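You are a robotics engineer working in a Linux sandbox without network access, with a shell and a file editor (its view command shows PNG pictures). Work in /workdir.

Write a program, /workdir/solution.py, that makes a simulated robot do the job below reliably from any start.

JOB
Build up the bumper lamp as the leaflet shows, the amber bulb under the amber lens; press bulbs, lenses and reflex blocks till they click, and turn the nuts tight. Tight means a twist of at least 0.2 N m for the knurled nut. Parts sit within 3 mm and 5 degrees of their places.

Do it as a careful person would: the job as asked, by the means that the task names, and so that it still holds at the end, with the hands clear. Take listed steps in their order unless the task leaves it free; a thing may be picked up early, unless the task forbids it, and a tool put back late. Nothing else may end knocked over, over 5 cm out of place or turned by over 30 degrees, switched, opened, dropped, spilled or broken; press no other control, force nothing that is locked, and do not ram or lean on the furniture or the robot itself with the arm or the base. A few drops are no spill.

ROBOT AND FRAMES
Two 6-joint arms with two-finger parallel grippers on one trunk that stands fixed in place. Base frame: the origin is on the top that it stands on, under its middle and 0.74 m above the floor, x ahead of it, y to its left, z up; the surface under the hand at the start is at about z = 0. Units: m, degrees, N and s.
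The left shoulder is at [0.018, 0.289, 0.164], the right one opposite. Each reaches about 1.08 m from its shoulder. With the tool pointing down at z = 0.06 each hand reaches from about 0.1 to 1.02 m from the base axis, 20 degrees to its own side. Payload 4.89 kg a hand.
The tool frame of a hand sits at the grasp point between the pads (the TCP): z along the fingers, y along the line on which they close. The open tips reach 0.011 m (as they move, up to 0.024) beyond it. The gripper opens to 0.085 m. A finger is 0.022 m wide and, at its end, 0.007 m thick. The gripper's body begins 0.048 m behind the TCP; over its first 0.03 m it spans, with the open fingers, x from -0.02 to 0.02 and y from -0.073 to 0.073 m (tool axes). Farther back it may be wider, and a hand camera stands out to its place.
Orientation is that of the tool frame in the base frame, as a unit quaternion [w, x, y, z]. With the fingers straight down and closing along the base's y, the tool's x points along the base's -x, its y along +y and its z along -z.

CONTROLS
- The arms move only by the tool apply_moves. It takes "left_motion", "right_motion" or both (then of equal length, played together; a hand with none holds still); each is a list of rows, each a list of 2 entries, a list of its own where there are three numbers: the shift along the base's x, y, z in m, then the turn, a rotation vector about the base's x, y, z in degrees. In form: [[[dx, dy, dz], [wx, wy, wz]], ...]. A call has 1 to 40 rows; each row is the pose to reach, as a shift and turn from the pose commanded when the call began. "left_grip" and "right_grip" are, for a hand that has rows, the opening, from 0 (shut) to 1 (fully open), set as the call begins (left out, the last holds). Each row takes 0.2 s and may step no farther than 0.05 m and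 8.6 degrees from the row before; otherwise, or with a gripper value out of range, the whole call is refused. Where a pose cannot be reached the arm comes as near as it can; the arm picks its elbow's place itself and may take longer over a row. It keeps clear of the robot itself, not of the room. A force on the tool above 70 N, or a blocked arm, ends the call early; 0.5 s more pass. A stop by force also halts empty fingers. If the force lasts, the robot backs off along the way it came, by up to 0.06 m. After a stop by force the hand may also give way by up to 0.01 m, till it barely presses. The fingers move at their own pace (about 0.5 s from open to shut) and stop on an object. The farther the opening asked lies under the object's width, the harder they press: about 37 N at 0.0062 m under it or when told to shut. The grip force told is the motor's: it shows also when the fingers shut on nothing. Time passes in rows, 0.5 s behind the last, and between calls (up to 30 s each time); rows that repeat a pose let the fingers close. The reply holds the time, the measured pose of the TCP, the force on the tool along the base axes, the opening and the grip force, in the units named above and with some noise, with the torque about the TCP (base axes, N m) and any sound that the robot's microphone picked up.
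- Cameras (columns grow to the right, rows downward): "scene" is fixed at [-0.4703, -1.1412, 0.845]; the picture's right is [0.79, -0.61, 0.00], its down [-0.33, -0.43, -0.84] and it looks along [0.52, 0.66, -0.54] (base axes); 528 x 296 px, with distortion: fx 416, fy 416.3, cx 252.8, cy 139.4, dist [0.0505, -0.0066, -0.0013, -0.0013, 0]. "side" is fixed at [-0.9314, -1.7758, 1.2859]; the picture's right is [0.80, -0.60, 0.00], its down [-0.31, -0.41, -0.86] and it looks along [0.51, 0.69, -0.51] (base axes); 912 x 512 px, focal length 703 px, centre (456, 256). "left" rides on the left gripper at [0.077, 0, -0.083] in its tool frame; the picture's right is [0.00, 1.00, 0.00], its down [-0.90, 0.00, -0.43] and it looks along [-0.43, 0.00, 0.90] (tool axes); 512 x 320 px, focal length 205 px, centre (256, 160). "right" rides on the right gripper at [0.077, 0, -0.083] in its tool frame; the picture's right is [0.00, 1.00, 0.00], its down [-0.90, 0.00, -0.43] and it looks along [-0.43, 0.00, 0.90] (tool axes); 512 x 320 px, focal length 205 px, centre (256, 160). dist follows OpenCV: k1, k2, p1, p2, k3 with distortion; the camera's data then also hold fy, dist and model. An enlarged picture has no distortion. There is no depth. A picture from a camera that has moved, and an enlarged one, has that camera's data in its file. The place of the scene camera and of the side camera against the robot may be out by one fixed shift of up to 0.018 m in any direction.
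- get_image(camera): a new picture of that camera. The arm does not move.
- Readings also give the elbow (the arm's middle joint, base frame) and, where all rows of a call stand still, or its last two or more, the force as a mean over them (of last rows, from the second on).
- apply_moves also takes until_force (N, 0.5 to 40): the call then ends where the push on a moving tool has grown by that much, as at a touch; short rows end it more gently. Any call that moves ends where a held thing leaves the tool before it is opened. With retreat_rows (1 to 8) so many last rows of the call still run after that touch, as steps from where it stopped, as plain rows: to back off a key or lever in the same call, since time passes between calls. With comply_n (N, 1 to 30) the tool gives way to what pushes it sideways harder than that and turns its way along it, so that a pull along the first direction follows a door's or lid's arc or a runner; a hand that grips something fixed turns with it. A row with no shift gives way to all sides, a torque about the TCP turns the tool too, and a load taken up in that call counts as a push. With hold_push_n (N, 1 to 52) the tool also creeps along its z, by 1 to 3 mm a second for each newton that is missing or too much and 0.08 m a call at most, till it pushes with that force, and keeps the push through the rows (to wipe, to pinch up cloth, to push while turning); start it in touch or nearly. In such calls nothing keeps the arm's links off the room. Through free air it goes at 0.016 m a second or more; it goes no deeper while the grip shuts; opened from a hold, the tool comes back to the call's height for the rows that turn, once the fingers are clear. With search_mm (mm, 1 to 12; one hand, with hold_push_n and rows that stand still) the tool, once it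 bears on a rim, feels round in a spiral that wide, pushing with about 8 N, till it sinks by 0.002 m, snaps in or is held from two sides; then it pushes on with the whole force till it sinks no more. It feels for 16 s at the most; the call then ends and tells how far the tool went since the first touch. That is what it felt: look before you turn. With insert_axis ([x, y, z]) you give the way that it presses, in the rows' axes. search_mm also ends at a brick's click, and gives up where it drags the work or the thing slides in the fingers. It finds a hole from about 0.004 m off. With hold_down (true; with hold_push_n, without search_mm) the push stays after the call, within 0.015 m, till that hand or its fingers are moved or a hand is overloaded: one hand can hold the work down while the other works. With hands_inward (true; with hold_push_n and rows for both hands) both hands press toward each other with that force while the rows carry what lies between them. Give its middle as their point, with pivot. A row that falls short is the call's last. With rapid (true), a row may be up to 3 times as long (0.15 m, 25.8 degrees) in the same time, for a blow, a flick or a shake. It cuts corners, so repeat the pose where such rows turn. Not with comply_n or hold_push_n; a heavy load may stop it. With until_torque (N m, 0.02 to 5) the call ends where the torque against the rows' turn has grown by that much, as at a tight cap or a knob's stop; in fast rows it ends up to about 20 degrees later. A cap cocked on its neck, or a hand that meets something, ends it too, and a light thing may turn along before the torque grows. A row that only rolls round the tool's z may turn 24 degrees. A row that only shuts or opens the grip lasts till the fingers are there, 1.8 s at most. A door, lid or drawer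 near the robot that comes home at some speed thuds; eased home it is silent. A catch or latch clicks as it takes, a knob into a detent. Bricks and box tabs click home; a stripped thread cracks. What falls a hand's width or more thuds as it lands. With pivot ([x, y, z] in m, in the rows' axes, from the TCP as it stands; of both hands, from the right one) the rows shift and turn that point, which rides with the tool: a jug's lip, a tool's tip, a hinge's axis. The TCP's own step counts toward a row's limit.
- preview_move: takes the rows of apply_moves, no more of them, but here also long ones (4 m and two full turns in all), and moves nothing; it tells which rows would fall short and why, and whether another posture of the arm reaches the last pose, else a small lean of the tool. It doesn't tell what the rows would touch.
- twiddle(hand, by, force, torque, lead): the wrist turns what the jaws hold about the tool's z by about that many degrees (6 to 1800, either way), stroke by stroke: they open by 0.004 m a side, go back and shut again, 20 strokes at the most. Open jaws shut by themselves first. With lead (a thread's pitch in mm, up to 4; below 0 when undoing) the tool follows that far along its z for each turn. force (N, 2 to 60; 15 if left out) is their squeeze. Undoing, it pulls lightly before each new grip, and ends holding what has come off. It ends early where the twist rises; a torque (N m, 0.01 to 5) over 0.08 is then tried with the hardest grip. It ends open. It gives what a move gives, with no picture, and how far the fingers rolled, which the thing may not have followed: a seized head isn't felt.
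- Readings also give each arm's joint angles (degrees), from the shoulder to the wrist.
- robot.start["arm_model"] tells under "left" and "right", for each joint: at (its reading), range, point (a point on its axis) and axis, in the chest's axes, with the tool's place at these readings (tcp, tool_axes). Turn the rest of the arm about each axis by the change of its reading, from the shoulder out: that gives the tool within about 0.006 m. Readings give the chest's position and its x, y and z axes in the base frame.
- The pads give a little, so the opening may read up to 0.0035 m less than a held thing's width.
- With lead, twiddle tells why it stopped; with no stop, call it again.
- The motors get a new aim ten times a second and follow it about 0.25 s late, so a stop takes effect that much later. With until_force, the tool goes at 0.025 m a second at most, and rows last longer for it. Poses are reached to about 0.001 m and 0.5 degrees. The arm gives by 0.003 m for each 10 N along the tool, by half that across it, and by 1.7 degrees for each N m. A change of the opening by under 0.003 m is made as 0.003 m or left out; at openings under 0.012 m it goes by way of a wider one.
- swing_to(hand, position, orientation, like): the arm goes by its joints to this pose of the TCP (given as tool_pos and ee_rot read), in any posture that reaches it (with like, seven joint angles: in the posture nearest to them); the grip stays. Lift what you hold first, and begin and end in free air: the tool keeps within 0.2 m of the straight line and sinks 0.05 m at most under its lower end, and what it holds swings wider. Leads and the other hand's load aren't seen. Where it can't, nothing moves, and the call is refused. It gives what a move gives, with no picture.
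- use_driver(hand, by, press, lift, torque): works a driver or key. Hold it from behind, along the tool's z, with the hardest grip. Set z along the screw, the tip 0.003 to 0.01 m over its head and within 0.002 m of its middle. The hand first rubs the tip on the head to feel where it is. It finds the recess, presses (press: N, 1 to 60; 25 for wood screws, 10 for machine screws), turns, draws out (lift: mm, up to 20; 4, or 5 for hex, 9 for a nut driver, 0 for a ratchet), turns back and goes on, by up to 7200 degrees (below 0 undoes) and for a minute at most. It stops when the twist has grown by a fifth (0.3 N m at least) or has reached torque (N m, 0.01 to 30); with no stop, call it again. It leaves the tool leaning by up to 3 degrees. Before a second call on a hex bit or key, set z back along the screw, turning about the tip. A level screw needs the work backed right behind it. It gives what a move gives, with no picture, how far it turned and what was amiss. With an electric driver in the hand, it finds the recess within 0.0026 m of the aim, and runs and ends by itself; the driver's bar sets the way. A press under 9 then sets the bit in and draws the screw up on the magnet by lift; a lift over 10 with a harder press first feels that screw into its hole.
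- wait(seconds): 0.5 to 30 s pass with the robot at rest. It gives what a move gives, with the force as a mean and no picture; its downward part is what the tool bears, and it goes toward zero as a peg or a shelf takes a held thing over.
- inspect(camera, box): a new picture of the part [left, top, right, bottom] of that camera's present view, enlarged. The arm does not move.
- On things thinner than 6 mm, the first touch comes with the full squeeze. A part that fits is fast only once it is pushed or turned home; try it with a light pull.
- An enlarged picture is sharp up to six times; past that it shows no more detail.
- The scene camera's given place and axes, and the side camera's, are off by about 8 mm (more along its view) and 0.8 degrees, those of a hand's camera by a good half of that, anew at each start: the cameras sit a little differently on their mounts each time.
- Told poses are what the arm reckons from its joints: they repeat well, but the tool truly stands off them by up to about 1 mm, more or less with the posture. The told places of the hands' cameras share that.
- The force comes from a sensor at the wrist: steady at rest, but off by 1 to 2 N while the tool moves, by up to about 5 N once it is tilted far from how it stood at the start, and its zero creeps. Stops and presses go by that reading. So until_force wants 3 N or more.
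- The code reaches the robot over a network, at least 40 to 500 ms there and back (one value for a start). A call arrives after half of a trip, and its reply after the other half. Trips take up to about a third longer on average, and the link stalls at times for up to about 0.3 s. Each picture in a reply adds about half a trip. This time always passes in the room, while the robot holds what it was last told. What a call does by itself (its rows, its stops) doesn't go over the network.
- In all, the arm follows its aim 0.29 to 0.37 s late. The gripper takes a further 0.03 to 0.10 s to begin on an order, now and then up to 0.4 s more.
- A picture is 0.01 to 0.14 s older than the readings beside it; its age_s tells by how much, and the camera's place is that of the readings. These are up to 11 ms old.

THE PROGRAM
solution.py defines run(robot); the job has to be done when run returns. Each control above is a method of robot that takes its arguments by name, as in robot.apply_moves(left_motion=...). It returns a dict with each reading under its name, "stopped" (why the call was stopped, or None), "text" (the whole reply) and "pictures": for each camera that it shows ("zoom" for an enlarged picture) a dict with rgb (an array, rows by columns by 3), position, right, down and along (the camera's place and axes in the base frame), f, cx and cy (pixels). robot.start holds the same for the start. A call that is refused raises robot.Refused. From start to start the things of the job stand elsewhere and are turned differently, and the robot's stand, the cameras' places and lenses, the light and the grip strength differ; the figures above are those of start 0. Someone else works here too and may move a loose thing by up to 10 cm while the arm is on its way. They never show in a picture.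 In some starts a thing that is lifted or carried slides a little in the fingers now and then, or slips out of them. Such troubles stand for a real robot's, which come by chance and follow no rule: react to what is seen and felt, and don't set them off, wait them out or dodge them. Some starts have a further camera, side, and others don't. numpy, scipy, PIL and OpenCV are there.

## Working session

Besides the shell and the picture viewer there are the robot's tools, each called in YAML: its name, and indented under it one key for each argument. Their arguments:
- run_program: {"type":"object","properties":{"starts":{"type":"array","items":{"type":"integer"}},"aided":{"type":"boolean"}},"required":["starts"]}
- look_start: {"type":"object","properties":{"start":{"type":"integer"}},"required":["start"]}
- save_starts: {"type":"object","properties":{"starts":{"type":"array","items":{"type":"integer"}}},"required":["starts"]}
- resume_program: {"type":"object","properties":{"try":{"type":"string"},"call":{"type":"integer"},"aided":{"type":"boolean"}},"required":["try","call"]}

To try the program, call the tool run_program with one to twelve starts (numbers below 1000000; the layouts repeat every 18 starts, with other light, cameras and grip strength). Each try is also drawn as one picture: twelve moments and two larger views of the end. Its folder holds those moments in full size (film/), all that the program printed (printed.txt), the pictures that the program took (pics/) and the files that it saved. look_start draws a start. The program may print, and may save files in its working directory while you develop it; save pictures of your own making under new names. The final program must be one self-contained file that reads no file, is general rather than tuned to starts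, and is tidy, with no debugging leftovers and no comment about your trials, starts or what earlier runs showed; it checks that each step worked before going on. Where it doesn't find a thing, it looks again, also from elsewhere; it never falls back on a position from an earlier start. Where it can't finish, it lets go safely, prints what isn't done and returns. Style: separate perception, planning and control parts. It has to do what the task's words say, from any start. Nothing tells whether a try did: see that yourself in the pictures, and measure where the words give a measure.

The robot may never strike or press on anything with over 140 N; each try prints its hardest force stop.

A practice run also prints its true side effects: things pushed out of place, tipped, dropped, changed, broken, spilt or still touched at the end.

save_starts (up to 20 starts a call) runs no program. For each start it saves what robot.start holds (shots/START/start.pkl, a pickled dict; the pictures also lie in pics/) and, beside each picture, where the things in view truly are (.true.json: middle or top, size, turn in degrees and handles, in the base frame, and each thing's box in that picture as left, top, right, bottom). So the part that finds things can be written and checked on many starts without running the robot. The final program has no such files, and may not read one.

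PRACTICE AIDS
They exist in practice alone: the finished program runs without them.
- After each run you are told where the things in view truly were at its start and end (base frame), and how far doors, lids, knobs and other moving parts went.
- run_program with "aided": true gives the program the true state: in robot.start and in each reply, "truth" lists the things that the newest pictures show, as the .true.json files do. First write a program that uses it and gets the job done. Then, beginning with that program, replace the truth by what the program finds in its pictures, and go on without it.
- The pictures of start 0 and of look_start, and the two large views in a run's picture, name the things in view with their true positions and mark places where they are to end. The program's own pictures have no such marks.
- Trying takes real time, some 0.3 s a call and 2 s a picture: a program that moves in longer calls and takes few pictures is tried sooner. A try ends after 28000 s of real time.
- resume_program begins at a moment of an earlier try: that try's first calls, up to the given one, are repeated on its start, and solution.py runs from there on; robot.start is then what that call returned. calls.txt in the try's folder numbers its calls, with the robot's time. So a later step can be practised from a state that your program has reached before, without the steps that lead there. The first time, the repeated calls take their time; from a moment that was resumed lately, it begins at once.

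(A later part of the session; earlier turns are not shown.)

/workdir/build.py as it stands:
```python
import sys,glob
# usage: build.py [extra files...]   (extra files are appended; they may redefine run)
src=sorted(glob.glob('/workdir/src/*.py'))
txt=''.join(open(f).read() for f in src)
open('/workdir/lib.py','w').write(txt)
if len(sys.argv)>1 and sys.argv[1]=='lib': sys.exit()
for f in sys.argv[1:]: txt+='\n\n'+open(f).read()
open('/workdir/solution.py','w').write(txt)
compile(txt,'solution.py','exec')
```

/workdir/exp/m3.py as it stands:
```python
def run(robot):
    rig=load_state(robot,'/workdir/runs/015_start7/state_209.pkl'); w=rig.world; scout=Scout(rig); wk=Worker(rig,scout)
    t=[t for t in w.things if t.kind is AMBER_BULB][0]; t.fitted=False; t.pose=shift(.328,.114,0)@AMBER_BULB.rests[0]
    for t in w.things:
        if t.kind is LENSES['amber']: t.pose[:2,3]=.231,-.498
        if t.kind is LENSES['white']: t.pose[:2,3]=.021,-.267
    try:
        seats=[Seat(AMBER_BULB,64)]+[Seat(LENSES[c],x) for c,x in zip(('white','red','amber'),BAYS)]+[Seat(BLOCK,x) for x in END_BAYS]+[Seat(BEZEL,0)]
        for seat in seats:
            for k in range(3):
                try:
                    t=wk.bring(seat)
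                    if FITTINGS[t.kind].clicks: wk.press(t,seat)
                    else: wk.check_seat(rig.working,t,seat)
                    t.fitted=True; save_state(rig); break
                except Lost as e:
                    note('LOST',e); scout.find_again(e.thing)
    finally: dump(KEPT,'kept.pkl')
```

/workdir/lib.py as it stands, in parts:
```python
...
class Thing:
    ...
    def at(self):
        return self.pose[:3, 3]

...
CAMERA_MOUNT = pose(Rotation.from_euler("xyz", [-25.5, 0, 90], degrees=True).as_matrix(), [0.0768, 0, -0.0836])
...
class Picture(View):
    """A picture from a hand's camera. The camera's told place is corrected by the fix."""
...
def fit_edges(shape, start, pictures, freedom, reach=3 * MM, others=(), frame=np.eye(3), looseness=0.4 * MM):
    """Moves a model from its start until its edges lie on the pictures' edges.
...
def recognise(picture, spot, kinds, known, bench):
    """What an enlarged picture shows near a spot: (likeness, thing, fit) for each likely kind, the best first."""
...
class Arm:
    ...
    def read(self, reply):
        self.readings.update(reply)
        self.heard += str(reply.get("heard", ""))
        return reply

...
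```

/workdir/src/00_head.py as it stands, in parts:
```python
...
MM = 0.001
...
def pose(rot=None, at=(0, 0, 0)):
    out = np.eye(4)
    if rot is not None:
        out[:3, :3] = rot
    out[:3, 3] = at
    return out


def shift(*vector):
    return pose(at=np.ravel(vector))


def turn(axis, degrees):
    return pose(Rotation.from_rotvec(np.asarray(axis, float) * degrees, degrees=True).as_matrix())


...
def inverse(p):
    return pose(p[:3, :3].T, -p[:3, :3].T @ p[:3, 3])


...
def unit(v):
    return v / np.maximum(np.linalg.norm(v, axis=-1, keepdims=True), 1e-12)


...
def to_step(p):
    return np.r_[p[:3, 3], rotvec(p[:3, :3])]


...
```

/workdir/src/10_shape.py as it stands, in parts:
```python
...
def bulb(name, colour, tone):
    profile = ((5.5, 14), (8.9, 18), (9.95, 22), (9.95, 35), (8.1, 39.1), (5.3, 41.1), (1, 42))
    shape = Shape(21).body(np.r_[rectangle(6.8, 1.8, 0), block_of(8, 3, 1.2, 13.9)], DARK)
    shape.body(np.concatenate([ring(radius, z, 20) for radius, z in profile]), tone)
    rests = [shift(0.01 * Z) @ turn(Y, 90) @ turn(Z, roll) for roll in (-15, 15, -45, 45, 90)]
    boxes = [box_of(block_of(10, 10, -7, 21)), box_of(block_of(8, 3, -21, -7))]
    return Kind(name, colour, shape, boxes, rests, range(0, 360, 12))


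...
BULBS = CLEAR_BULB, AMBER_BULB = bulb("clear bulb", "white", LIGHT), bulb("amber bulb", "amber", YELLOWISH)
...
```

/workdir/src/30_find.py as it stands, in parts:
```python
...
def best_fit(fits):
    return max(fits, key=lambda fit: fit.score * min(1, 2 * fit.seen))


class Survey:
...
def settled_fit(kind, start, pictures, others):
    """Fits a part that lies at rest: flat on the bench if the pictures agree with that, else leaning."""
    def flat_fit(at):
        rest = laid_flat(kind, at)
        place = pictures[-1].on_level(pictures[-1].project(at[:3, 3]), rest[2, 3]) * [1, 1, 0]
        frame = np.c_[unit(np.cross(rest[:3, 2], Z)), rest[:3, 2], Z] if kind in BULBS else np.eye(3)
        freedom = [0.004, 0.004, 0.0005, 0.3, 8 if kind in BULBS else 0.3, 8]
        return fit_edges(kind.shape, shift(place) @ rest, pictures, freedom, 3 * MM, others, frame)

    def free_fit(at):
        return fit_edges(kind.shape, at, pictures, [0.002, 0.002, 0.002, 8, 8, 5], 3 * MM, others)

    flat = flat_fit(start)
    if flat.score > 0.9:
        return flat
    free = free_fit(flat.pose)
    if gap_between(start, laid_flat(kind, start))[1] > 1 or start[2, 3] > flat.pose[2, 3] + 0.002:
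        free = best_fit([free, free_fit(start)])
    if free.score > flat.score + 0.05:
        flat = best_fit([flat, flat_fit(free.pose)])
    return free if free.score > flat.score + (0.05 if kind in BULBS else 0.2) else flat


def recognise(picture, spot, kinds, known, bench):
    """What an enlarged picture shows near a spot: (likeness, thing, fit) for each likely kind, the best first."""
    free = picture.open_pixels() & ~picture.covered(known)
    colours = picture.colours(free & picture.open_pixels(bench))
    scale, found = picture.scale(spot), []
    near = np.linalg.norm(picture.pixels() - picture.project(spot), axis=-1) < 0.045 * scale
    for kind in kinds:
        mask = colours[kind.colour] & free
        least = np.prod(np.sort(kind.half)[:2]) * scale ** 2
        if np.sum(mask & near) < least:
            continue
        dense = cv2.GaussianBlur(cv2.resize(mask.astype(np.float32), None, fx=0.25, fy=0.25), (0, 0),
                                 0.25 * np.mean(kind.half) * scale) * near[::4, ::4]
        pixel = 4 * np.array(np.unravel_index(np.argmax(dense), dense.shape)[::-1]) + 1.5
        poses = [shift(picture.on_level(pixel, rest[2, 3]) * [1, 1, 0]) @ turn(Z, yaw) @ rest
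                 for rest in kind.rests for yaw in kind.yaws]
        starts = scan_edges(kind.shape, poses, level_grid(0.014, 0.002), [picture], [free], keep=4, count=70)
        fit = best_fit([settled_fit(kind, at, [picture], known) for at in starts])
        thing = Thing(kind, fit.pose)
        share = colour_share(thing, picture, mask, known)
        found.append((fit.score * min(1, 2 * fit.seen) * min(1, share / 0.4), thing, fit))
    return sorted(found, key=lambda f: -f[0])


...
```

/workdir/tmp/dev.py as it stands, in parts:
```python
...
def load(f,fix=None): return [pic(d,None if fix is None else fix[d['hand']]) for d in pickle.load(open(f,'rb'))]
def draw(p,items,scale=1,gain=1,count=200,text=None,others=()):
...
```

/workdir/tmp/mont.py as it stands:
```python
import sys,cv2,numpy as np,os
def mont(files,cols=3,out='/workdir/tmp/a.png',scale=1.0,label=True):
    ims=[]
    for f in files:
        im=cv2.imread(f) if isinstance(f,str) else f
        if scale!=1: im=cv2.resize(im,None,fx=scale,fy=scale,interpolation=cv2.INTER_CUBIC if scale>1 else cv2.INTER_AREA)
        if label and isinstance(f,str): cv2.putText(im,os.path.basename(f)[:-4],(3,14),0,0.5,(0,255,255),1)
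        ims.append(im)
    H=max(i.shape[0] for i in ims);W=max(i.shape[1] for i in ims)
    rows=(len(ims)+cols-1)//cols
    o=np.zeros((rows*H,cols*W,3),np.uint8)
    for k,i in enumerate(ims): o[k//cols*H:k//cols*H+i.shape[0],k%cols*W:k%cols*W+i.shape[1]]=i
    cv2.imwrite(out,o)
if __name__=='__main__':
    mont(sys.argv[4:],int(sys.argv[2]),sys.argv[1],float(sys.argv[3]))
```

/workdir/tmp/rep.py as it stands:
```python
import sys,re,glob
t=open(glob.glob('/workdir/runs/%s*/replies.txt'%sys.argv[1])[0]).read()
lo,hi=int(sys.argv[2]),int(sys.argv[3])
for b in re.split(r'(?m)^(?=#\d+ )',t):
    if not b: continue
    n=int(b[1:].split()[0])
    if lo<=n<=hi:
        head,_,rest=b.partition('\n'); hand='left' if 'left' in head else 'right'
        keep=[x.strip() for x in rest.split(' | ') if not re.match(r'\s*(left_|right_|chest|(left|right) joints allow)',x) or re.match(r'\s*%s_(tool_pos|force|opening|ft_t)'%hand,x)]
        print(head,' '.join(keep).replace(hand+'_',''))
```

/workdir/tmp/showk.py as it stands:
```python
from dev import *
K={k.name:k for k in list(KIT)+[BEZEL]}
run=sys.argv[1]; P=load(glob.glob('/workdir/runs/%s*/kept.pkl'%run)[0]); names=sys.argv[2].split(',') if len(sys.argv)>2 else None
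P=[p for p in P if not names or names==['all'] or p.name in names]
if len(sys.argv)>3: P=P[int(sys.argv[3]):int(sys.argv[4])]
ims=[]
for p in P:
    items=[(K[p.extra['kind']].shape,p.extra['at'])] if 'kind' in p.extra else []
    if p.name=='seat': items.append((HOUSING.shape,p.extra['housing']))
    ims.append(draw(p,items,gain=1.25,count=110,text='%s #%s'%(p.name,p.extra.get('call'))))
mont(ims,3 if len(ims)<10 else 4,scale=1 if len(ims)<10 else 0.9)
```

```bash
cd /workdir && cat src/40_kin.py src/45_space.py
```

```text
# ======================================================================================
# Planning: the arms and what is in their way
# ======================================================================================

FULL_OPENING = 0.085
PAD_HALF_WIDTH = 0.011
PAD_LENGTH = 0.0375


def fingertip(opening):
    """How far the fingertips stand beyond the TCP; the fingers swing on links as they close."""
    return np.sqrt(0.0575 ** 2 - (opening / 2 - 0.0055) ** 2) - 0.033


def hand_balls(opening):
    """Balls (x, y, z, radius) in the tool frame that make up the gripper and its camera."""
    tip, half = fingertip(opening), opening / 2
    balls = []
    for side in (-1, 1):
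        for x, back in itertools.product((-0.0075, 0, 0.0075), np.linspace(0.0035, 0.036, 6)):
            balls.append([x, side * (half + 0.0037), tip - back, 0.0037])
        knuckle = np.array([half + 0.008, tip - 0.044])
        corner = np.array([half + 0.026, tip - 0.050])
        driver = np.array([0.063, -0.068 - 0.24 * opening])
        for a, b, x in ((knuckle, np.array([0.013, -0.077]), 0.012), (corner, driver, 0.007)):
            for t, s in itertools.product(np.linspace(0, 1, 4), (-1, 1)):
                y, z = a + t * (b - a)
                balls.append([s * x, side * y, z, 0.0085])
    balls += [[0, y, z, 0.021] for y in (-0.02, 0, 0.02) for z in (-0.069, -0.09)]
    balls += [[0, 0, z, 0.04] for z in (-0.12, -0.145)]
    balls += [[0.084, 0, -0.1, 0.021], [0.06, 0, -0.113, 0.012]]
    balls += [[-0.044, y, z, 0.017] for y in (-0.008, 0.008) for z in (-0.096, -0.112)]
    return np.array(balls)


class Chain:
    """Kinematics of one arm. The right arm is the mirror image of the left one."""

    SHOULDER_SIDE, ELBOW_SIDE, WRIST_SIDE = 0.138, 0.007, 0.134
    UPPER, FORE, WRIST, TOOL = 0.425, 0.392, 0.1, 0.242

    def __init__(self, model, chest):
        self.base = np.add(model["point"][0], chest)
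        self.mirror = np.array([1.0, np.sign(self.base[1]), 1.0])
        self.low, self.high = np.delete(np.array(model["range"]), 2, axis=0).T

    def _frames(self, joints):
        q = np.radians(np.atleast_2d(joints)).T[:, :, None]
        ahead = np.cos(q[0]) * X - np.sin(q[0]) * Y
        side = np.sin(q[0]) * X + np.cos(q[0]) * Y
        elbow = self.UPPER * (ahead * np.sin(q[1]) + Z * np.cos(q[1]))
        wrist = elbow + self.FORE * (ahead * np.sin(q[1] + q[2]) + Z * np.cos(q[1] + q[2]))
        pitch = q[1] + q[2] - q[3]
        link = ahead * np.cos(pitch) - Z * np.sin(pitch)
        z = -(Z * np.cos(pitch) + ahead * np.sin(pitch)) * np.sin(q[4]) - side * np.cos(q[4])
        x = -link * np.cos(q[5]) + np.cross(z, link) * np.sin(q[5])
        centre = wrist - self.WRIST_SIDE * side + self.WRIST * link
        return side, elbow, wrist, link, centre, x, z

    def tool(self, joints):
        """Tool poses for rows of six joint angles."""
        *_, centre, x, z = self._frames(joints)
        out = np.tile(np.eye(4), (len(x), 1, 1))
        out[:, :3, 0], out[:, :3, 2] = x * self.mirror, z * self.mirror
        out[:, :3, 1] = np.cross(out[:, :3, 2], out[:, :3, 0])
        out[:, :3, 3] = (centre + self.TOOL * z) * self.mirror + self.base
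        return out

    def joints(self, tools, spare=4.0):
        """Joint angles (elbow up, wrist not flipped) for tool poses; NaN where there are none."""
        tools = np.reshape(tools, (-1, 4, 4))
        x, z = tools[:, :3, 0] * self.mirror, tools[:, :3, 2] * self.mirror
        centre = (tools[:, :3, 3] - self.base) * self.mirror - self.TOOL * z

        def dot(a, b):
            return np.sum(a * b, axis=1)

        with np.errstate(invalid="ignore"):
            out = np.sqrt(centre[:, 0] ** 2 + centre[:, 1] ** 2 - self.WRIST_SIDE ** 2)
            q1 = -np.arctan2(centre[:, 1], centre[:, 0]) - np.arctan2(self.WRIST_SIDE, out)
            ahead = np.cos(q1)[:, None] * X - np.sin(q1)[:, None] * Y
            side = np.sin(q1)[:, None] * X + np.cos(q1)[:, None] * Y
            q5 = np.arccos(-dot(z, side))
            pitch = np.arctan2(-dot(z, ahead), -z[:, 2])
            link = ahead * np.cos(pitch)[:, None] - Z * np.sin(pitch)[:, None]
            q6 = np.arctan2(dot(x, np.cross(z, link)), -dot(x, link))
            u, v = out - self.WRIST * np.cos(pitch), centre[:, 2] + self.WRIST * np.sin(pitch)
            q3 = np.arccos((u * u + v * v - self.UPPER ** 2 - self.FORE ** 2) / (2 * self.UPPER * self.FORE))
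            q2 = np.arctan2(u, v) - np.arctan2(self.FORE * np.sin(q3), self.UPPER + self.FORE * np.cos(q3))
            q = np.degrees(np.c_[q1, q2, q3, q2 + q3 - pitch, q5, q6])
            fine = np.all((q > self.low + spare) & (q < self.high - spare), axis=1)
            fine &= (q[:, 2] > 18) & (q[:, 4] > 20) & (q[:, 4] < 160) & (out > 0.05)
        q[~fine] = np.nan
        return q

    def rods(self, joints):
        """The arm's links as rods with round ends: (starts, ends, radii), from the foot out."""
        side, elbow, wrist, link, centre, _, z = self._frames(joints)
        hub, bend = np.zeros_like(side), wrist - self.WRIST_SIDE * side
        rods = [(hub - 0.15 * Z, hub - 0.14 * Z, 0.078),
                (hub - 0.12 * Z, hub + 0.025 * Z, 0.064),
                (hub, hub - 0.16 * side, 0.064),
                (hub - self.SHOULDER_SIDE * side, elbow - self.SHOULDER_SIDE * side, 0.056),
                (elbow - 0.02 * side, elbow - 0.16 * side, 0.062),
                (elbow - self.ELBOW_SIDE * side, wrist - self.ELBOW_SIDE * side, 0.044),
                (wrist + 0.015 * side, bend, 0.044),
                (bend - 0.02 * link, centre, 0.044),
                (centre - 0.02 * z, centre + 0.08 * z, 0.044)]
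        starts, ends, radii = zip(*rods)
        return (np.stack(starts, 1) * self.mirror + self.base,
                np.stack(ends, 1) * self.mirror + self.base, np.array(radii))


def rod_distance(points, starts, ends, radii):
    """Distances (..., point, rod) from points (..., point, 3) to rods (..., rod, 3)."""
    along = (ends - starts)[..., None, :, :]
    offset = points[..., :, None, :] - starts[..., None, :, :]
    t = np.clip(np.sum(offset * along, -1) / np.sum(along * along, -1), 0, 1)
    return np.linalg.norm(offset - t[..., None] * along, axis=-1) - radii


def box_distance(points, box):
    """Signed distances from points to a box given as (pose, half sizes)."""
    beyond = np.abs((points - box[0][:3, 3]) @ box[0][:3, :3]) - box[1]
    return np.linalg.norm(np.maximum(beyond, 0), axis=-1) + np.minimum(beyond.max(axis=-1), 0)


MAST_RODS = (np.array([[0, 0, 0.0], [0, 0, 0.1], [-0.075, 0, 0.085]]),
             np.array([[0, 0, 0.03], [-0.2, 0, 1.0], [0.055, 0, 0.085]]), np.array([0.055, 0.026, 0.036]))
FREE_GAP = 0.012


def hand_rods(tool):
    """A generous outline of a gripper, for the other arm to avoid."""
    starts = carry(tool, [[0, 0, -0.14], [0, -0.05, -0.05], [0, -0.035, 0], [-0.04, 0, -0.1]])
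    ends = carry(tool, [[0, 0, -0.07], [0, 0.05, -0.05], [0, 0.035, 0], [0.085, 0, -0.1]])
    return starts, ends, np.array([0.042, 0.035, 0.028, 0.028])


class Space:
    """Where one arm may go while the other stands still."""

    def __init__(self, chain, other_chain, other_joints, boxes):
        self.chain, self.boxes = chain, list(boxes)
        starts, ends, radii = other_chain.rods(other_joints)
        hand = hand_rods(other_chain.tool(other_joints)[0])
        self.rods = (np.r_[starts[0], hand[0], MAST_RODS[0]], np.r_[ends[0], hand[1], MAST_RODS[1]],
                     np.r_[radii + 0.02, hand[2] + 0.03, MAST_RODS[2] + 0.008])

    def gaps(self, joints, balls):
        """For rows of joint angles: the least room to things, and the least room to the robot."""
        joints = np.atleast_2d(joints)
        tools = self.chain.tool(joints)
        hand = np.einsum("nij,bj->nbi", tools[:, :3, :3], balls[:, :3]) + tools[:, None, :3, 3]
        starts, ends, radii = self.chain.rods(joints)
        counts = (0, 0, 3, 8, 3, 8, 4, 3, 3)
        link = np.repeat(np.arange(len(counts)), counts)
        t = np.concatenate([np.linspace(0, 1, n) for n in counts])[:, None]
        points = np.concatenate([hand, starts[:, link] * (1 - t) + ends[:, link] * t], axis=1)
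        size = np.r_[balls[:, 3], radii[link]]
        padded = size + np.r_[np.zeros(len(balls)), np.full(len(link), 0.012)]

        lowest = points[..., 2] - padded
        things = lowest.min(axis=1)
        for box in self.boxes:
            reach = np.abs(box[0][:3, :3]) @ box[1]
            near = lowest < box[0][2, 3] + reach[2] + 0.04
            for axis in (0, 1):
                near &= np.abs(points[..., axis] - box[0][axis, 3]) < reach[axis] + padded + 0.04
            rows, cols = np.nonzero(near)
            np.minimum.at(things, rows, box_distance(points[rows, cols], box) - padded[cols])

        robot = (rod_distance(points, *self.rods).min(axis=2) - size).min(axis=1)
        far_end = np.r_[np.ones(len(balls), bool), link >= 7]
        own = rod_distance(points[:, far_end], starts[:, :4], ends[:, :4], radii[:4]).min(axis=2)
        fore = rod_distance(hand, starts[:, 5:6], ends[:, 5:6], radii[5:6])[..., 0] - balls[:, 3]
        own = np.minimum((own - size[far_end]).min(axis=1), fore.min(axis=1))
        return things, np.minimum(robot, own - 0.026)

    def room(self, tools, balls):
        """Like gaps, for tool poses; far below zero where the arm cannot reach them."""
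        joints = self.chain.joints(tools)
        fine = ~np.isnan(joints[:, 0])
        things, robot = np.full((2, len(joints)), -1.0)
        if fine.any():
            things[fine], robot[fine] = self.gaps(joints[fine], balls)
        return things, robot

    def route(self, start, goal, balls):
        """Joint angles to pass on a free way from start to goal, or None."""
        things, robot = self.gaps([start, goal], balls)
        need = np.minimum(FREE_GAP, things - 0.002), np.minimum(0.01, robot - 0.003)

        def free(a, b):
            way = np.linspace(a, b, int(np.max(np.abs(b - a) / [1.2, 1.2, 1.5, 3, 3, 5])) + 2)
            tcp = self.chain.tool(np.r_[[start, goal], way])[:, :3, 3]
            away = np.linalg.norm(tcp[2:, None] - tcp[:2], axis=2)
            for gap, least, full in zip(self.gaps(way, balls), need, (FREE_GAP, 0.01)):
                if np.any(gap < np.minimum(full, (least + 0.1 * away).min(axis=1))):
                    return False
            return True

        def above(joints, height):
            return self.chain.joints(raised(self.chain.tool(joints)[0], height))[0]

        if free(start, goal):
            return [start, goal]
        for up, down in sorted(itertools.product((0, 0.04, 0.09, 0.16), repeat=2), key=sum)[1:]:
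            way = [start, above(start, up), above(goal, down), goal]
            if not np.isnan(way).any() and all(free(a, b) for a, b in zip(way, way[1:])):
                return way
        return self._searched_route(start, goal, balls, free)

    def _searched_route(self, start, goal, balls, free):
        """Grows a tree of free moves from each end until the two meet."""
        chance = np.random.default_rng(0)
        trees = [[[start]], [[goal]]]
        low = np.maximum(self.chain.low + 5, [np.minimum(start, goal)[0] - 25, -35, 50, 30, 45, -170])
        high = np.minimum(self.chain.high - 5, [np.maximum(start, goal)[0] + 25, 45, 145, 150, 135, 170])

        def nearest(tree, joints):
            return min(tree, key=lambda way: np.sum(np.abs(way[-1] - joints) * [3, 3, 3, 1, 1, 0.3]))

        for k in range(500):
            way = nearest(trees[k % 2], sample := chance.uniform(low, high))
            joints = way[-1] + (sample - way[-1]) * chance.uniform(0.15, 1)
            if self.chain.tool(joints)[0, 2, 2] > -0.4 or not free(way[-1], joints):
                continue
            trees[k % 2].append(way + [joints])
            rest = nearest(trees[1 - k % 2], joints)
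            if free(joints, rest[-1]):
                way = way + [joints] + rest[::-1]
                return shortened(way if k % 2 == 0 else way[::-1], free)
        return None


def shortened(way, free):
    out, here = [way[0]], 0
    while here < len(way) - 1:
        here = next(k for k in range(len(way) - 1, here, -1) if k == here + 1 or free(way[here], way[k]))
        out.append(way[here])
    return out
```

```bash
cd /workdir/tmp && cat dev.py && python3 showk.py 016 all && python3 rep.py 016 219 240; ls ../runs/016_start7 ../runs/016_start7/pics | head -50
```

```text
import sys,pickle,glob,time; sys.path[:0]=['/workdir','/workdir/tmp']
from lib import *
import lib
from mont import mont
np.set_printoptions(precision=2,suppress=True,linewidth=200)
U=np.array([1e3,1e3,1e3,1,1,1])
def pic(d,fix=None):
    t=d['told']
    p=Picture(dict(rgb=d['rgb'],right=t[:3,0],down=t[:3,1],along=t[:3,2],position=t[:3,3],f=d['f'],cx=d['centre'][0]+.5,cy=d['centre'][1]+.5),np.eye(4),d['hand'],d['tool'],d['opening'],d['rods'])
    p.pose=d['pose'] if fix is None else p.told@fix
    p.name=d.get('name'); p.extra=d
    return p
def load(f,fix=None): return [pic(d,None if fix is None else fix[d['hand']]) for d in pickle.load(open(f,'rb'))]
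def draw(p,items,scale=1,gain=1,count=200,text=None,others=()):
    im=np.clip(p.rgb[:,:,::-1]*float(gain),0,255).astype(np.uint8)
    if scale!=1: im=cv2.resize(im,None,fx=scale,fy=scale,interpolation=cv2.INTER_CUBIC)
    im=np.ascontiguousarray(im)
    for sh,at in items:
        pts,n,t=edge_points(sh,at,p,count); pts=pts[p.shows(pts,others)]
        for u in p.project(pts): cv2.circle(im,tuple((((u+.5)*scale-.5)*16).round().astype(int).tolist()),12,(0,255,0),-1,cv2.LINE_AA,4)
    if text: cv2.putText(im,text,(3,14),0,0.5,(0,255,255),1)
    return im
#219 inspect {'camera': 'left', 'box': [197, 167, 324, 247]} 
#220 apply_moves {'left_motion': 1} time_s: 513.3 tool_pos: [0.3523, 0.1538, 0.0556] force: [-1.3, 0.7, 1.4] ft_torque: [-0.11, -0.13, -0.04] opening: 0.0323
#221 apply_moves {'left_motion': 7, 'until_force': 6} time_s: 515.6 tool_pos: [0.3515, 0.153, 0.0254] force: [-1.5, 0.5, 0.8] ft_torque: [-0.04, -0.14, -0.09] opening: 0.0323
#222 apply_moves {'left_motion': 1, 'left_grip': 0.15882352941176472} time_s: 517.6 tool_pos: [0.3517, 0.1529, 0.0256] force: [-1.7, 0.3, 1.3] ft_torque: [-0.05, -0.16, -0.13] opening: 0.0192
#223 apply_moves {'left_motion': 2} time_s: 518.9 tool_pos: [0.3516, 0.1529, 0.0758] force: [-1.5, 0.9, 0.4] ft_torque: [-0.06, -0.09, -0.11] opening: 0.0192
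#224 apply_moves {'left_motion': 16} time_s: 523.0 tool_pos: [0.2358, 0.02, 0.1016] force: [1.5, -0.7, -0.8] ft_torque: [-0.03, 0.06, 0.02] opening: 0.0192
#225 inspect {'camera': 'left', 'box': [162, 124, 347, 239]} 
#226 apply_moves {'left_motion': 1} time_s: 524.7 tool_pos: [0.2375, 0.0207, 0.1015] force: [1.3, -0.5, -1.0] ft_torque: [-0.06, 0.05, 0.01] opening: 0.0192
#227 apply_moves {'left_motion': 1} time_s: 525.8 tool_pos: [0.2375, 0.0208, 0.0868] force: [1.3, -0.5, -1.0] ft_torque: [-0.01, 0.05, 0.01] opening: 0.0192
#228 apply_moves {'left_motion': 14, 'until_force': 10} time_s: 528.2 tool_pos: [0.2374, 0.0209, 0.0842] force: [1.3, -0.3, 0.7] ft_torque: [-0.05, 0.0, -0.01] opening: 0.0192 stopped in row 9 (left hand): the force on the tool changed by as much as was asked; the commanded pose now lies on the row's line, as far along as the tool got
#229 apply_moves {'left_motion': 1} time_s: 529.3 tool_pos: [0.2374, 0.0211, 0.1014] force: [1.3, -0.4, -1.6] ft_torque: [-0.09, -0.01, -0.01] opening: 0.0192
#230 inspect {'camera': 'left', 'box': [160, 123, 347, 240]} 
#231 apply_moves {'left_motion': 1} time_s: 531.0 tool_pos: [0.2363, 0.0213, 0.1023] force: [1.1, -0.5, -1.5] ft_torque: [-0.06, -0.04, 0.02] opening: 0.0192
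#232 apply_moves {'left_motion': 1} time_s: 533.1 tool_pos: [0.2355, 0.0218, 0.0863] force: [1.9, -0.3, -0.8] ft_torque: [-0.08, 0.1, -0.04] opening: 0.0192
#233 apply_moves {'left_motion': 14, 'until_force': 10} time_s: 535.5 tool_pos: [0.2359, 0.022, 0.0836] force: [2.0, -0.5, 0.3] ft_torque: [-0.05, 0.11, -0.01] opening: 0.0192 stopped in row 9 (left hand): the force on the tool changed by as much as was asked; the commanded pose now lies on the row's line, as far along as the tool got
#234 apply_moves {'left_motion': 2, 'hold_push_n': 12, 'search_mm': 4, 'insert_axis': [0, 0, -1]} time_s: 553.0 tool_pos: [0.2371, 0.0208, 0.0804] force: [1.0, -0.1, 3.5] ft_torque: [-0.14, -0.09, -0.03] opening: 0.0195 the left tool went since the first touch: [0.0012, -0.0009, -0.003]
#235 apply_moves {'left_motion': 1} time_s: 554.1 tool_pos: [0.236, 0.0222, 0.0994] force: [1.7, -0.7, -1.6] ft_torque: [-0.06, 0.04, 0.01] opening: 0.0195
#236 inspect {'camera': 'left', 'box': [165, 128, 342, 238]} 
#237 apply_moves {'left_motion': 1} time_s: 555.8 tool_pos: [0.2381, 0.0216, 0.0971] force: [1.8, -0.2, -0.9] ft_torque: [-0.14, 0.07, -0.07] opening: 0.0195
#238 apply_moves {'left_motion': 1} time_s: 556.9 tool_pos: [0.2379, 0.0218, 0.0825] force: [1.6, -0.5, -0.8] ft_torque: [-0.08, 0.06, 0.04] opening: 0.0195
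#239 apply_moves {'left_motion': 14, 'until_force': 10} time_s: 559.2 tool_pos: [0.2376, 0.0217, 0.0794] force: [1.9, -0.8, 0.4] ft_torque: [-0.08, 0.05, -0.02] opening: 0.0195 stopped in row 8 (left hand): the force on the tool changed by as much as was asked; the commanded pose now lies on the row's line, as far along as the tool got
#240 apply_moves {'left_motion': 2, 'hold_push_n': 12, 'search_mm': 4, 'insert_axis': [0, 0, -1]} time_s: 576.7 tool_pos: [0.2385, 0.0224, 0.0772] force: [1.5, 0.5, 6.7] ft_torque: [-0.19, -0.04, -0.05] opening: 0.0192 the left tool went since the first touch: [0.0007, 0.0005, -0.0022]
../runs/016_start7:
calls.txt
film
film.png
kept.pkl
log.txt
pics
printed.txt
replies.txt
solution.py

../runs/016_start7/pics:
249_zoom.json
249_zoom.png
252_zoom.json
252_zoom.png
254_right.json
254_right.png
255_zoom.json
255_zoom.png
260_zoom.json
260_zoom.png
267_zoom.json
267_zoom.png
272_zoom.json
272_zoom.png
279_zoom.json
279_zoom.png
```

View /workdir/tmp/a.png

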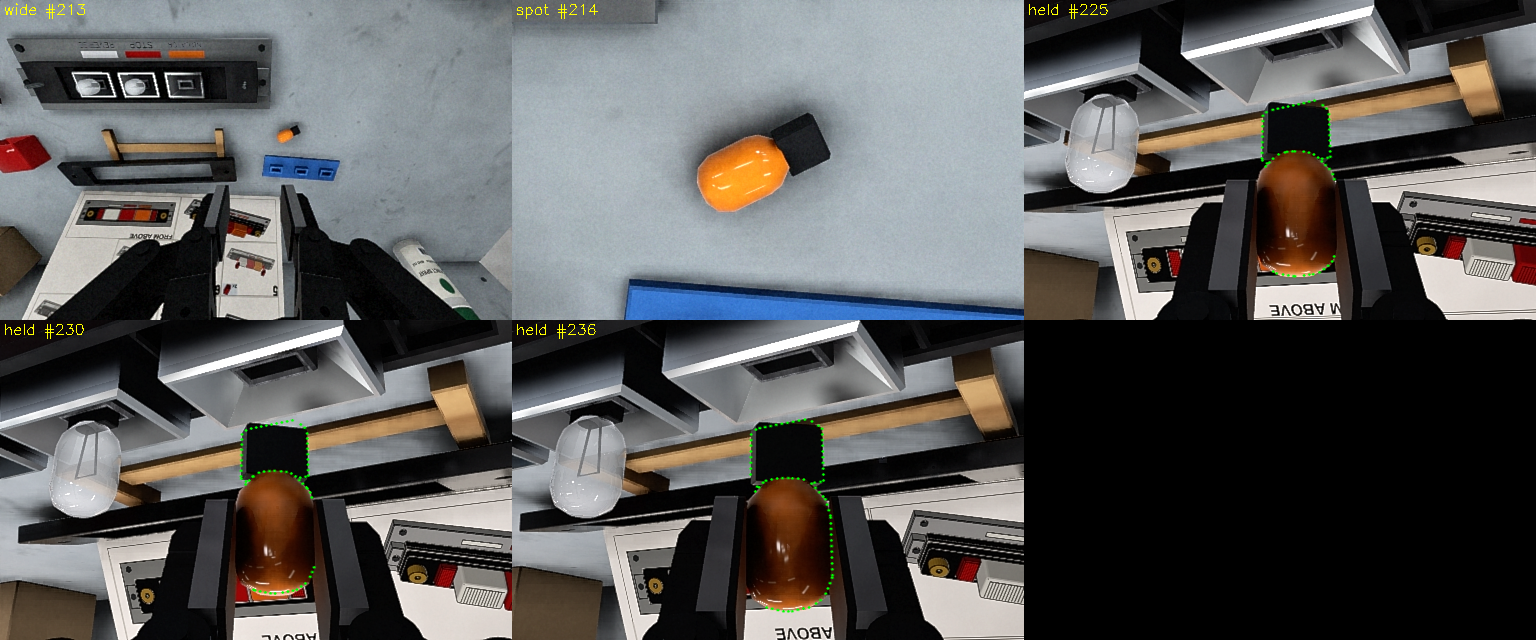

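```bash
cd /workdir/tmp && cat > t.py <<'E'
from dev import *
from PIL import Image
ims=[cv2.resize(cv2.imread('/workdir/runs/016_start7/pics/%s_zoom.png'%n),None,fx=1.5,fy=1.5,interpolation=cv2.INTER_CUBIC) for n in (255,260,267,272)]
ims=[(255*(im/255.)**0.55).astype(np.uint8) for im in ims]
mont(ims,2)
E
python3 t.py; cat ../runs/016_start7/pics/260_zoom.json; cat truth.py; ls ../shots | head -30
```

```text
{"position": [0.3606, 0.1389, 0.1868], "right": [0.8698, 0.4934, 0.0023], "down": [0.4448, -0.7819, -0.4368], "along": [-0.2137, 0.381, -0.8996], "f": 821.6, "cx": 238.0, "cy": -28.0, "age_s": 0.045}import json,pickle,numpy as np
def truth(s):
    th={}
    for c in ['scene','side','left','right']:
        try: t=json.load(open(f'/workdir/shots/{s}/pics/000_{c}.true.json'))
        except: continue
        for x in t['things']:
            th[(x['name'],tuple(x['centre']))]=x
    return sorted(th.values(),key=lambda x:x['name'])
if __name__=='__main__':
  import matplotlib
0
1
10
11
12
13
14
15
16
17
2
3
4
5
6
7
8
9
```

View /workdir/tmp/a.png

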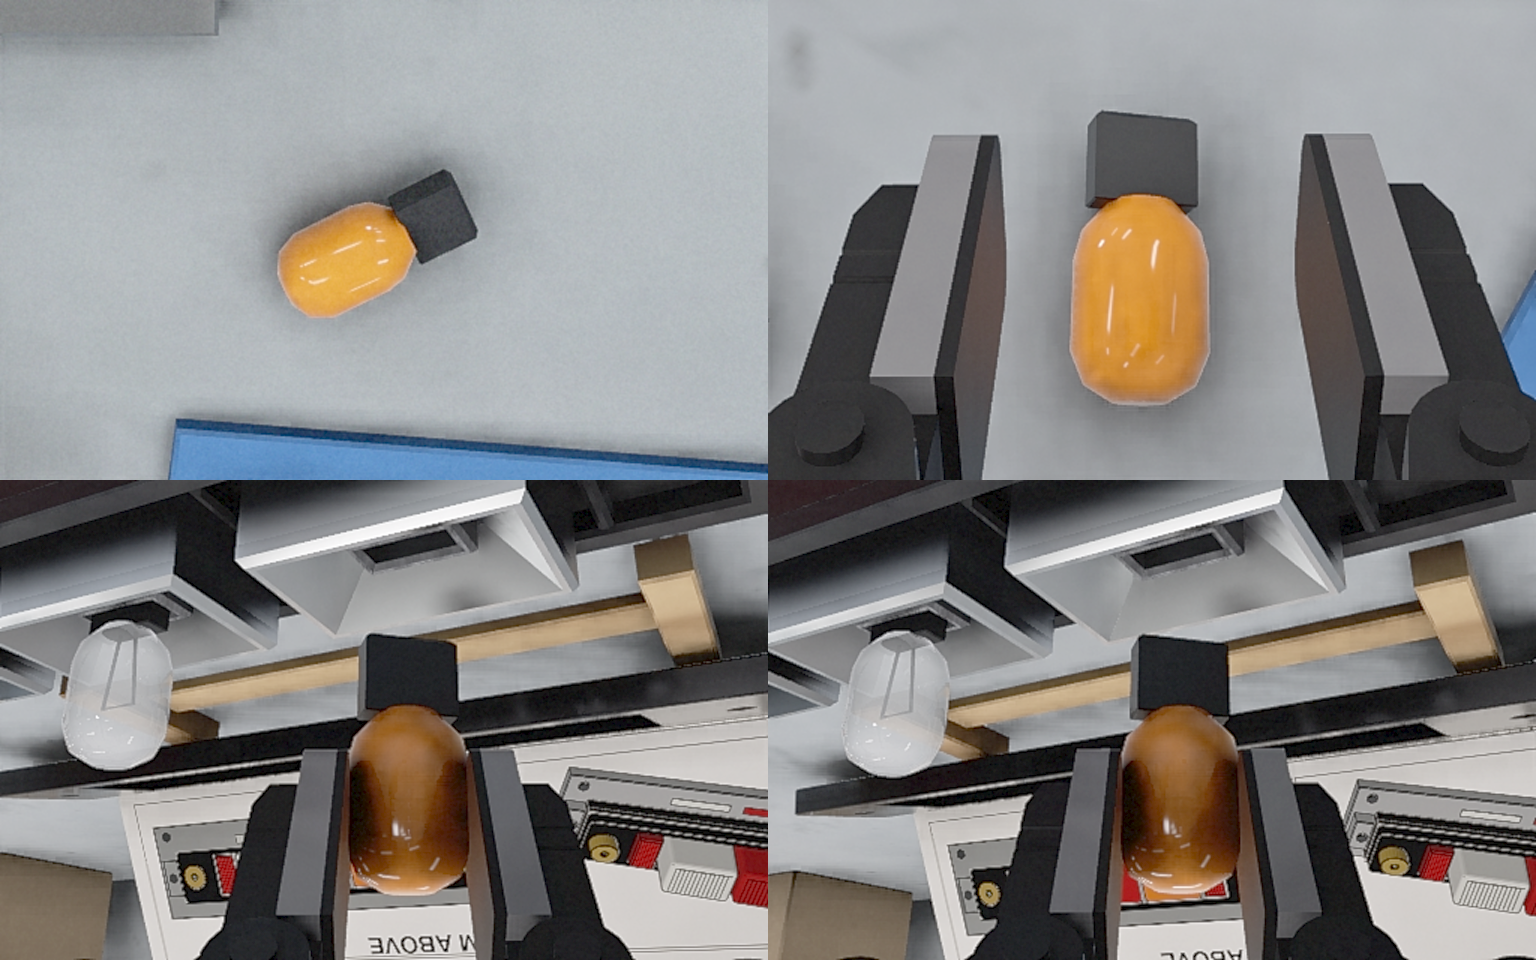

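```bash
cd /workdir/tmp && cat > t.py <<'E'
from dev import *
import json
S=pickle.load(open('/workdir/runs/015_start7/state_209.pkl','rb'))
fix=S['arms'][0]['camera_fix']
P=load('/workdir/runs/016_start7/kept.pkl')
d=json.load(open('/workdir/runs/016_start7/pics/260_zoom.json')); d['rgb']=cv2.imread('/workdir/runs/016_start7/pics/260_zoom.png')[:,:,::-1]
told=pose(Rotation.from_matrix(np.c_[d["right"], d["down"], d["along"]]).as_matrix(),d['position'])
p=Picture(d,fix,'left',told@inverse(CAMERA_MOUNT),0.0323,P[2].rods)
f=recognise(P[1],P[1].extra['spot'],[AMBER_BULB],[],(shift(0.3,0,0),np.array([.5,.9,.1])))[0][2]
print(f.score,to_step(f.pose)*U)
def roll_of(at): return np.degrees(np.arctan2(at[2,1],-at[2,0]))
print('roll',roll_of(f.pose))
ims=[]
for q in (P[1],p):
  for r in range(0,180,15):
    st=f.pose@turn(Z,r)
    frame=np.c_[unit(np.cross(st[:3,2],Z)),st[:3,2],Z]
    g=fit_edges(AMBER_BULB.shape,st,[q],[.004,.004,.0005,.3,8,8],3*MM,(),frame)
    print(r,'%.1f -> %.1f  %.3f %.2f'%(roll_of(st),roll_of(g.pose),g.score,g.seen),g.pose[:3,3]*1e3)
    if q is p: ims.append(draw(q,[(AMBER_BULB.shape,g.pose)],text='%.0f %.2f'%(roll_of(g.pose),g.score))[40:300,150:350])
mont(ims,6,scale=1.3)
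E
python3 t.py
```

```text
0.8391247963372044 [340.44 175.41   8.88  29.81  94.13 -65.43]
roll -25.276800819411445
0 -25.3 -> -25.3  0.843 0.93 [340.47 175.43   8.82]
15 -10.3 -> -24.6  0.861 0.93 [340.47 175.43   8.84]
30 4.7 -> -8.4  0.633 0.96 [340.87 175.68   8.9 ]
45 19.7 -> 16.2  0.669 0.94 [340.67 175.46   8.68]
60 34.7 -> 33.8  0.670 0.94 [340.67 175.48   8.68]
75 49.7 -> 73.5  0.927 0.93 [340.58 175.47   8.79]
90 64.7 -> 74.2  0.914 0.94 [340.57 175.47   8.8 ]
105 79.7 -> 75.0  0.905 0.94 [340.56 175.46   8.79]
120 94.7 -> 85.7  0.788 0.93 [340.7  175.59   8.78]
135 109.7 -> 112.7  0.845 0.93 [340.51 175.41   8.76]
150 124.7 -> 117.2  0.881 0.92 [340.57 175.46   8.71]
165 139.7 -> 140.5  0.781 0.93 [340.47 175.39   8.82]
0 -25.3 -> -38.7  0.669 0.92 [340.33 174.34   8.82]
15 -10.3 -> -6.8  0.637 0.91 [340.35 174.3    8.89]
30 4.7 -> 1.3  0.640 0.91 [340.34 174.34   8.76]
45 19.7 -> 32.7  0.697 0.92 [340.28 174.31   8.91]
60 34.7 -> 47.6  0.737 0.92 [340.27 174.23   8.97]
75 49.7 -> 65.1  0.837 0.92 [340.38 174.28   9.  ]
90 64.7 -> 72.5  0.895 0.92 [340.31 174.35   8.93]
105 79.7 -> 76.0  0.922 0.92 [340.3  174.31   9.07]
120 94.7 -> 103.8  0.799 0.92 [340.36 174.33   8.99]
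135 109.7 -> 110.5  0.804 0.92 [340.32 174.34   8.88]
150 124.7 -> 115.5  0.808 0.92 [340.33 174.27   8.98]
165 139.7 -> 122.7  0.703 0.92 [340.37 174.35   8.82]
```

View /workdir/tmp/a.png

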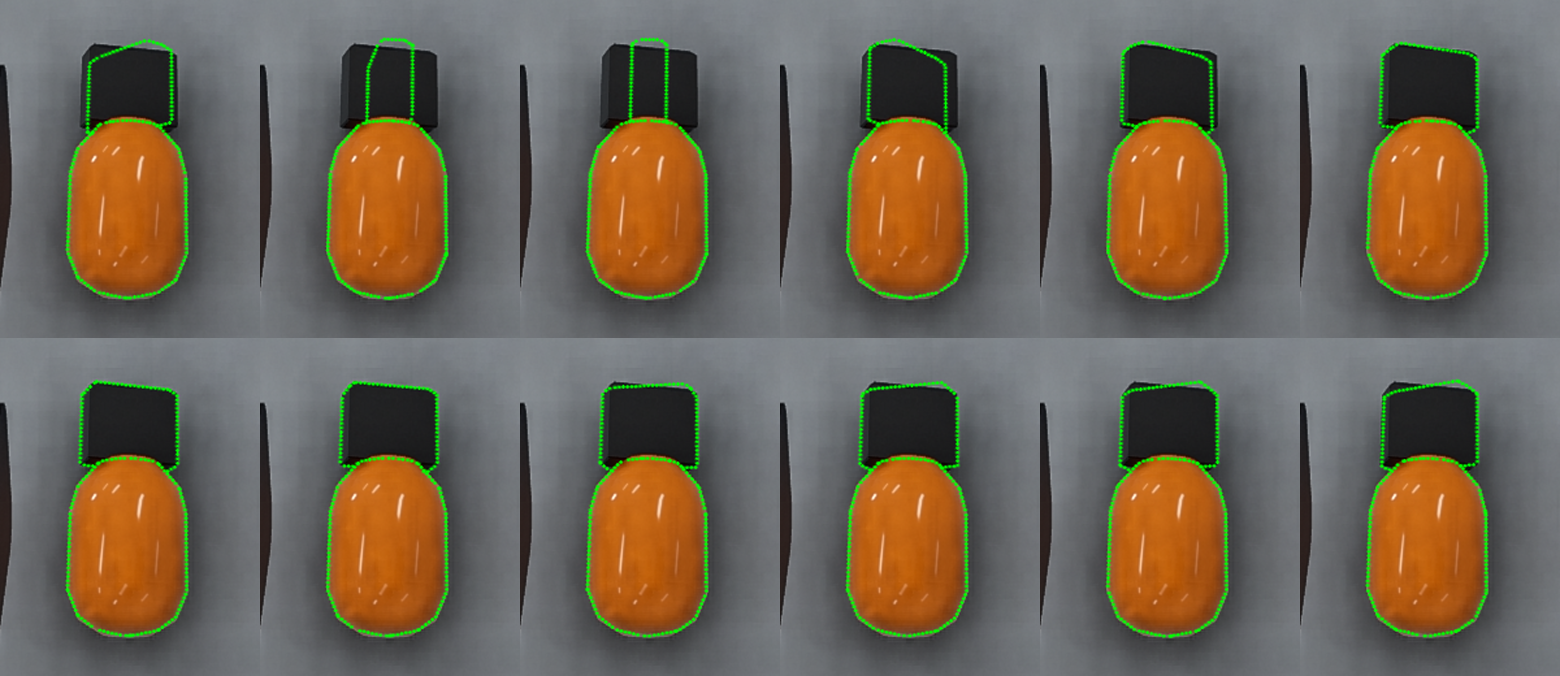

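```bash
cd /workdir && python3 - <<'E'
import re
p='src/30_find.py'; s=open(p).read()
s=s.replace("""    flat = flat_fit(start)
    if flat.score > 0.9:
""","""    flat = flat_fit(start)
    if kind in BULBS:
        flat = best_fit([flat] + [flat_fit(flat.pose @ turn(Z, roll)) for roll in range(30, 180, 30)])
    if flat.score > 0.9:
""")
s=s.replace("[picture], [free], keep=4, count=70)","[picture], [free], 2 if kind in BULBS else 4, 70)")
open(p,'w').write(s)
p='src/10_shape.py'; s=open(p).read()
s=s.replace("for roll in (-15, 15, -45, 45, 90)]","for roll in (0, -45, 45, 90)]")
open(p,'w').write(s)
E
python3 build.py exp/common.py exp/m3.py; cat runs/015_start7/calls.txt | tail -3; grep -n "" runs/016_start7/calls.txt | sed -n 245,256p
```

```text
207 484.0 s apply_moves
208 485.1 s apply_moves
209 485.3 s inspect
```

resume_program:
  try: "015_start7"
  call: 209

```text
start 7: the program crashed; ended at 995 s after 221 calls; force stops 0; side effects: none; picture: runs/017_start7/film.png
truly, at the start (base frame, m): chrome reflector middle [0.32, 0.318, 0.01], turned -122.0 degrees; chrome reflector middle [0.042, 0.234, 0.01], turned -33.0 degrees; chrome reflector middle [0.139, 0.239, 0.01], turned 89.0 degrees; lamp bezel middle [0.417, -0.09, 0.015], turned 92.0 degrees; amber bulb middle [0.328, 0.114, 0.01], turned 34.0 degrees; clear bulb middle [0.242, 0.208, 0.01], turned -111.0 degrees; clear bulb middle [0.383, 0.23, 0.012], turned 139.0 degrees; amber lamp lens middle [0.231, -0.498, 0.022], turned 9.0 degrees; red lamp lens middle [0.372, -0.313, 0.022], turned 97.0 degrees; white lamp lens middle [0.021, -0.267, 0.022], turned 8.0 degrees; red reflex block middle [0.263, -0.317, 0.013], turned -108.0 degrees; red reflex block middle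 [0.317, -0.585, 0.013], turned -170.0 degrees; knurled nut middle [0.444, -0.491, 0.008], turned -43.0 degrees; knurled nut middle [0.264, -0.39, 0.008], turned -52.0 degrees; leaflet middle [0.575, -0.047, 0.133], turned -93.0 degrees; parts box middle [0.645, -0.57, 0.05], turned -86.0 degrees
truly, at the end (base frame, m): chrome reflector middle [0.25, 0.014, 0.034], turned 89.0 degrees; chrome reflector middle [0.25, -0.049, 0.034], turned 90.0 degrees; chrome reflector middle [0.25, -0.114, 0.034], turned -89.0 degrees; lamp bezel middle [0.417, -0.09, 0.015], turned 92.0 degrees; amber bulb middle [0.25, 0.014, 0.049], turned -91.0 degrees; clear bulb middle [0.25, -0.114, 0.049], turned -89.0 degrees; clear bulb middle [0.25, -0.05, 0.049], turned 92.0 degrees; amber lamp lens middle [0.25, 0.014, 0.052], turned 90.0 degrees; red lamp lens middle [0.25, -0.05, 0.051], turned 90.0 degrees; white lamp lens middle [0.25, -0.114, 0.051], turned -90.0 degrees; red reflex block middle [0.25, -0.159, 0.037], turned 90.0 degrees; red reflex block middle [0.25, 0.062, 0.04], turned 90.0 degrees; knurled nut middle [0.444, -0.491, 0.008], turned -43.0 degrees; knurled nut middle [0.264, -0.39, 0.008], turned -52.0 degrees; bezel rest middle [0.37, -0.05, 0.006], turned -90.0 degrees; bulb stand middle [0.418, 0.206, 0.008], turned -95.0 degrees
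Traceback (most recent call last):
  File "solution.py", line 2011, in run
    if FITTINGS[t.kind].clicks: wk.press(t,seat)
                                ~~~~~~~~^^^^^^^^
  File "solution.py", line 1926, in press
    arm.rise(HOVER)
    ~~~~~~~~^^^^^^^
  File "solution.py", line 1464, in rise
    self.go(raised(self.aim, height), grip)
    ~~~~~~~^^^^^^^^^^^^^^^^^^^^^^^^^^^^^^^^
  File "solution.py", line 1448, in go
    self.follow(line_of_poses(self.aim, target, stride, ROW_SWING), grip)
    ~~~~~~~~~~~^^^^^^^^^^^^^^^^^^^^^^^^^^^^^^^^^^^^^^^^^^^^^^^^^^^^^^^^^^
  File "solution.py", line 1444, in follow
    raise Trouble(f"the {self.hand} arm fell short by {np.linalg.norm(lag[:3]):.3f} m")
<run_path>.Trouble: the right arm fell short by 0.021 m
```

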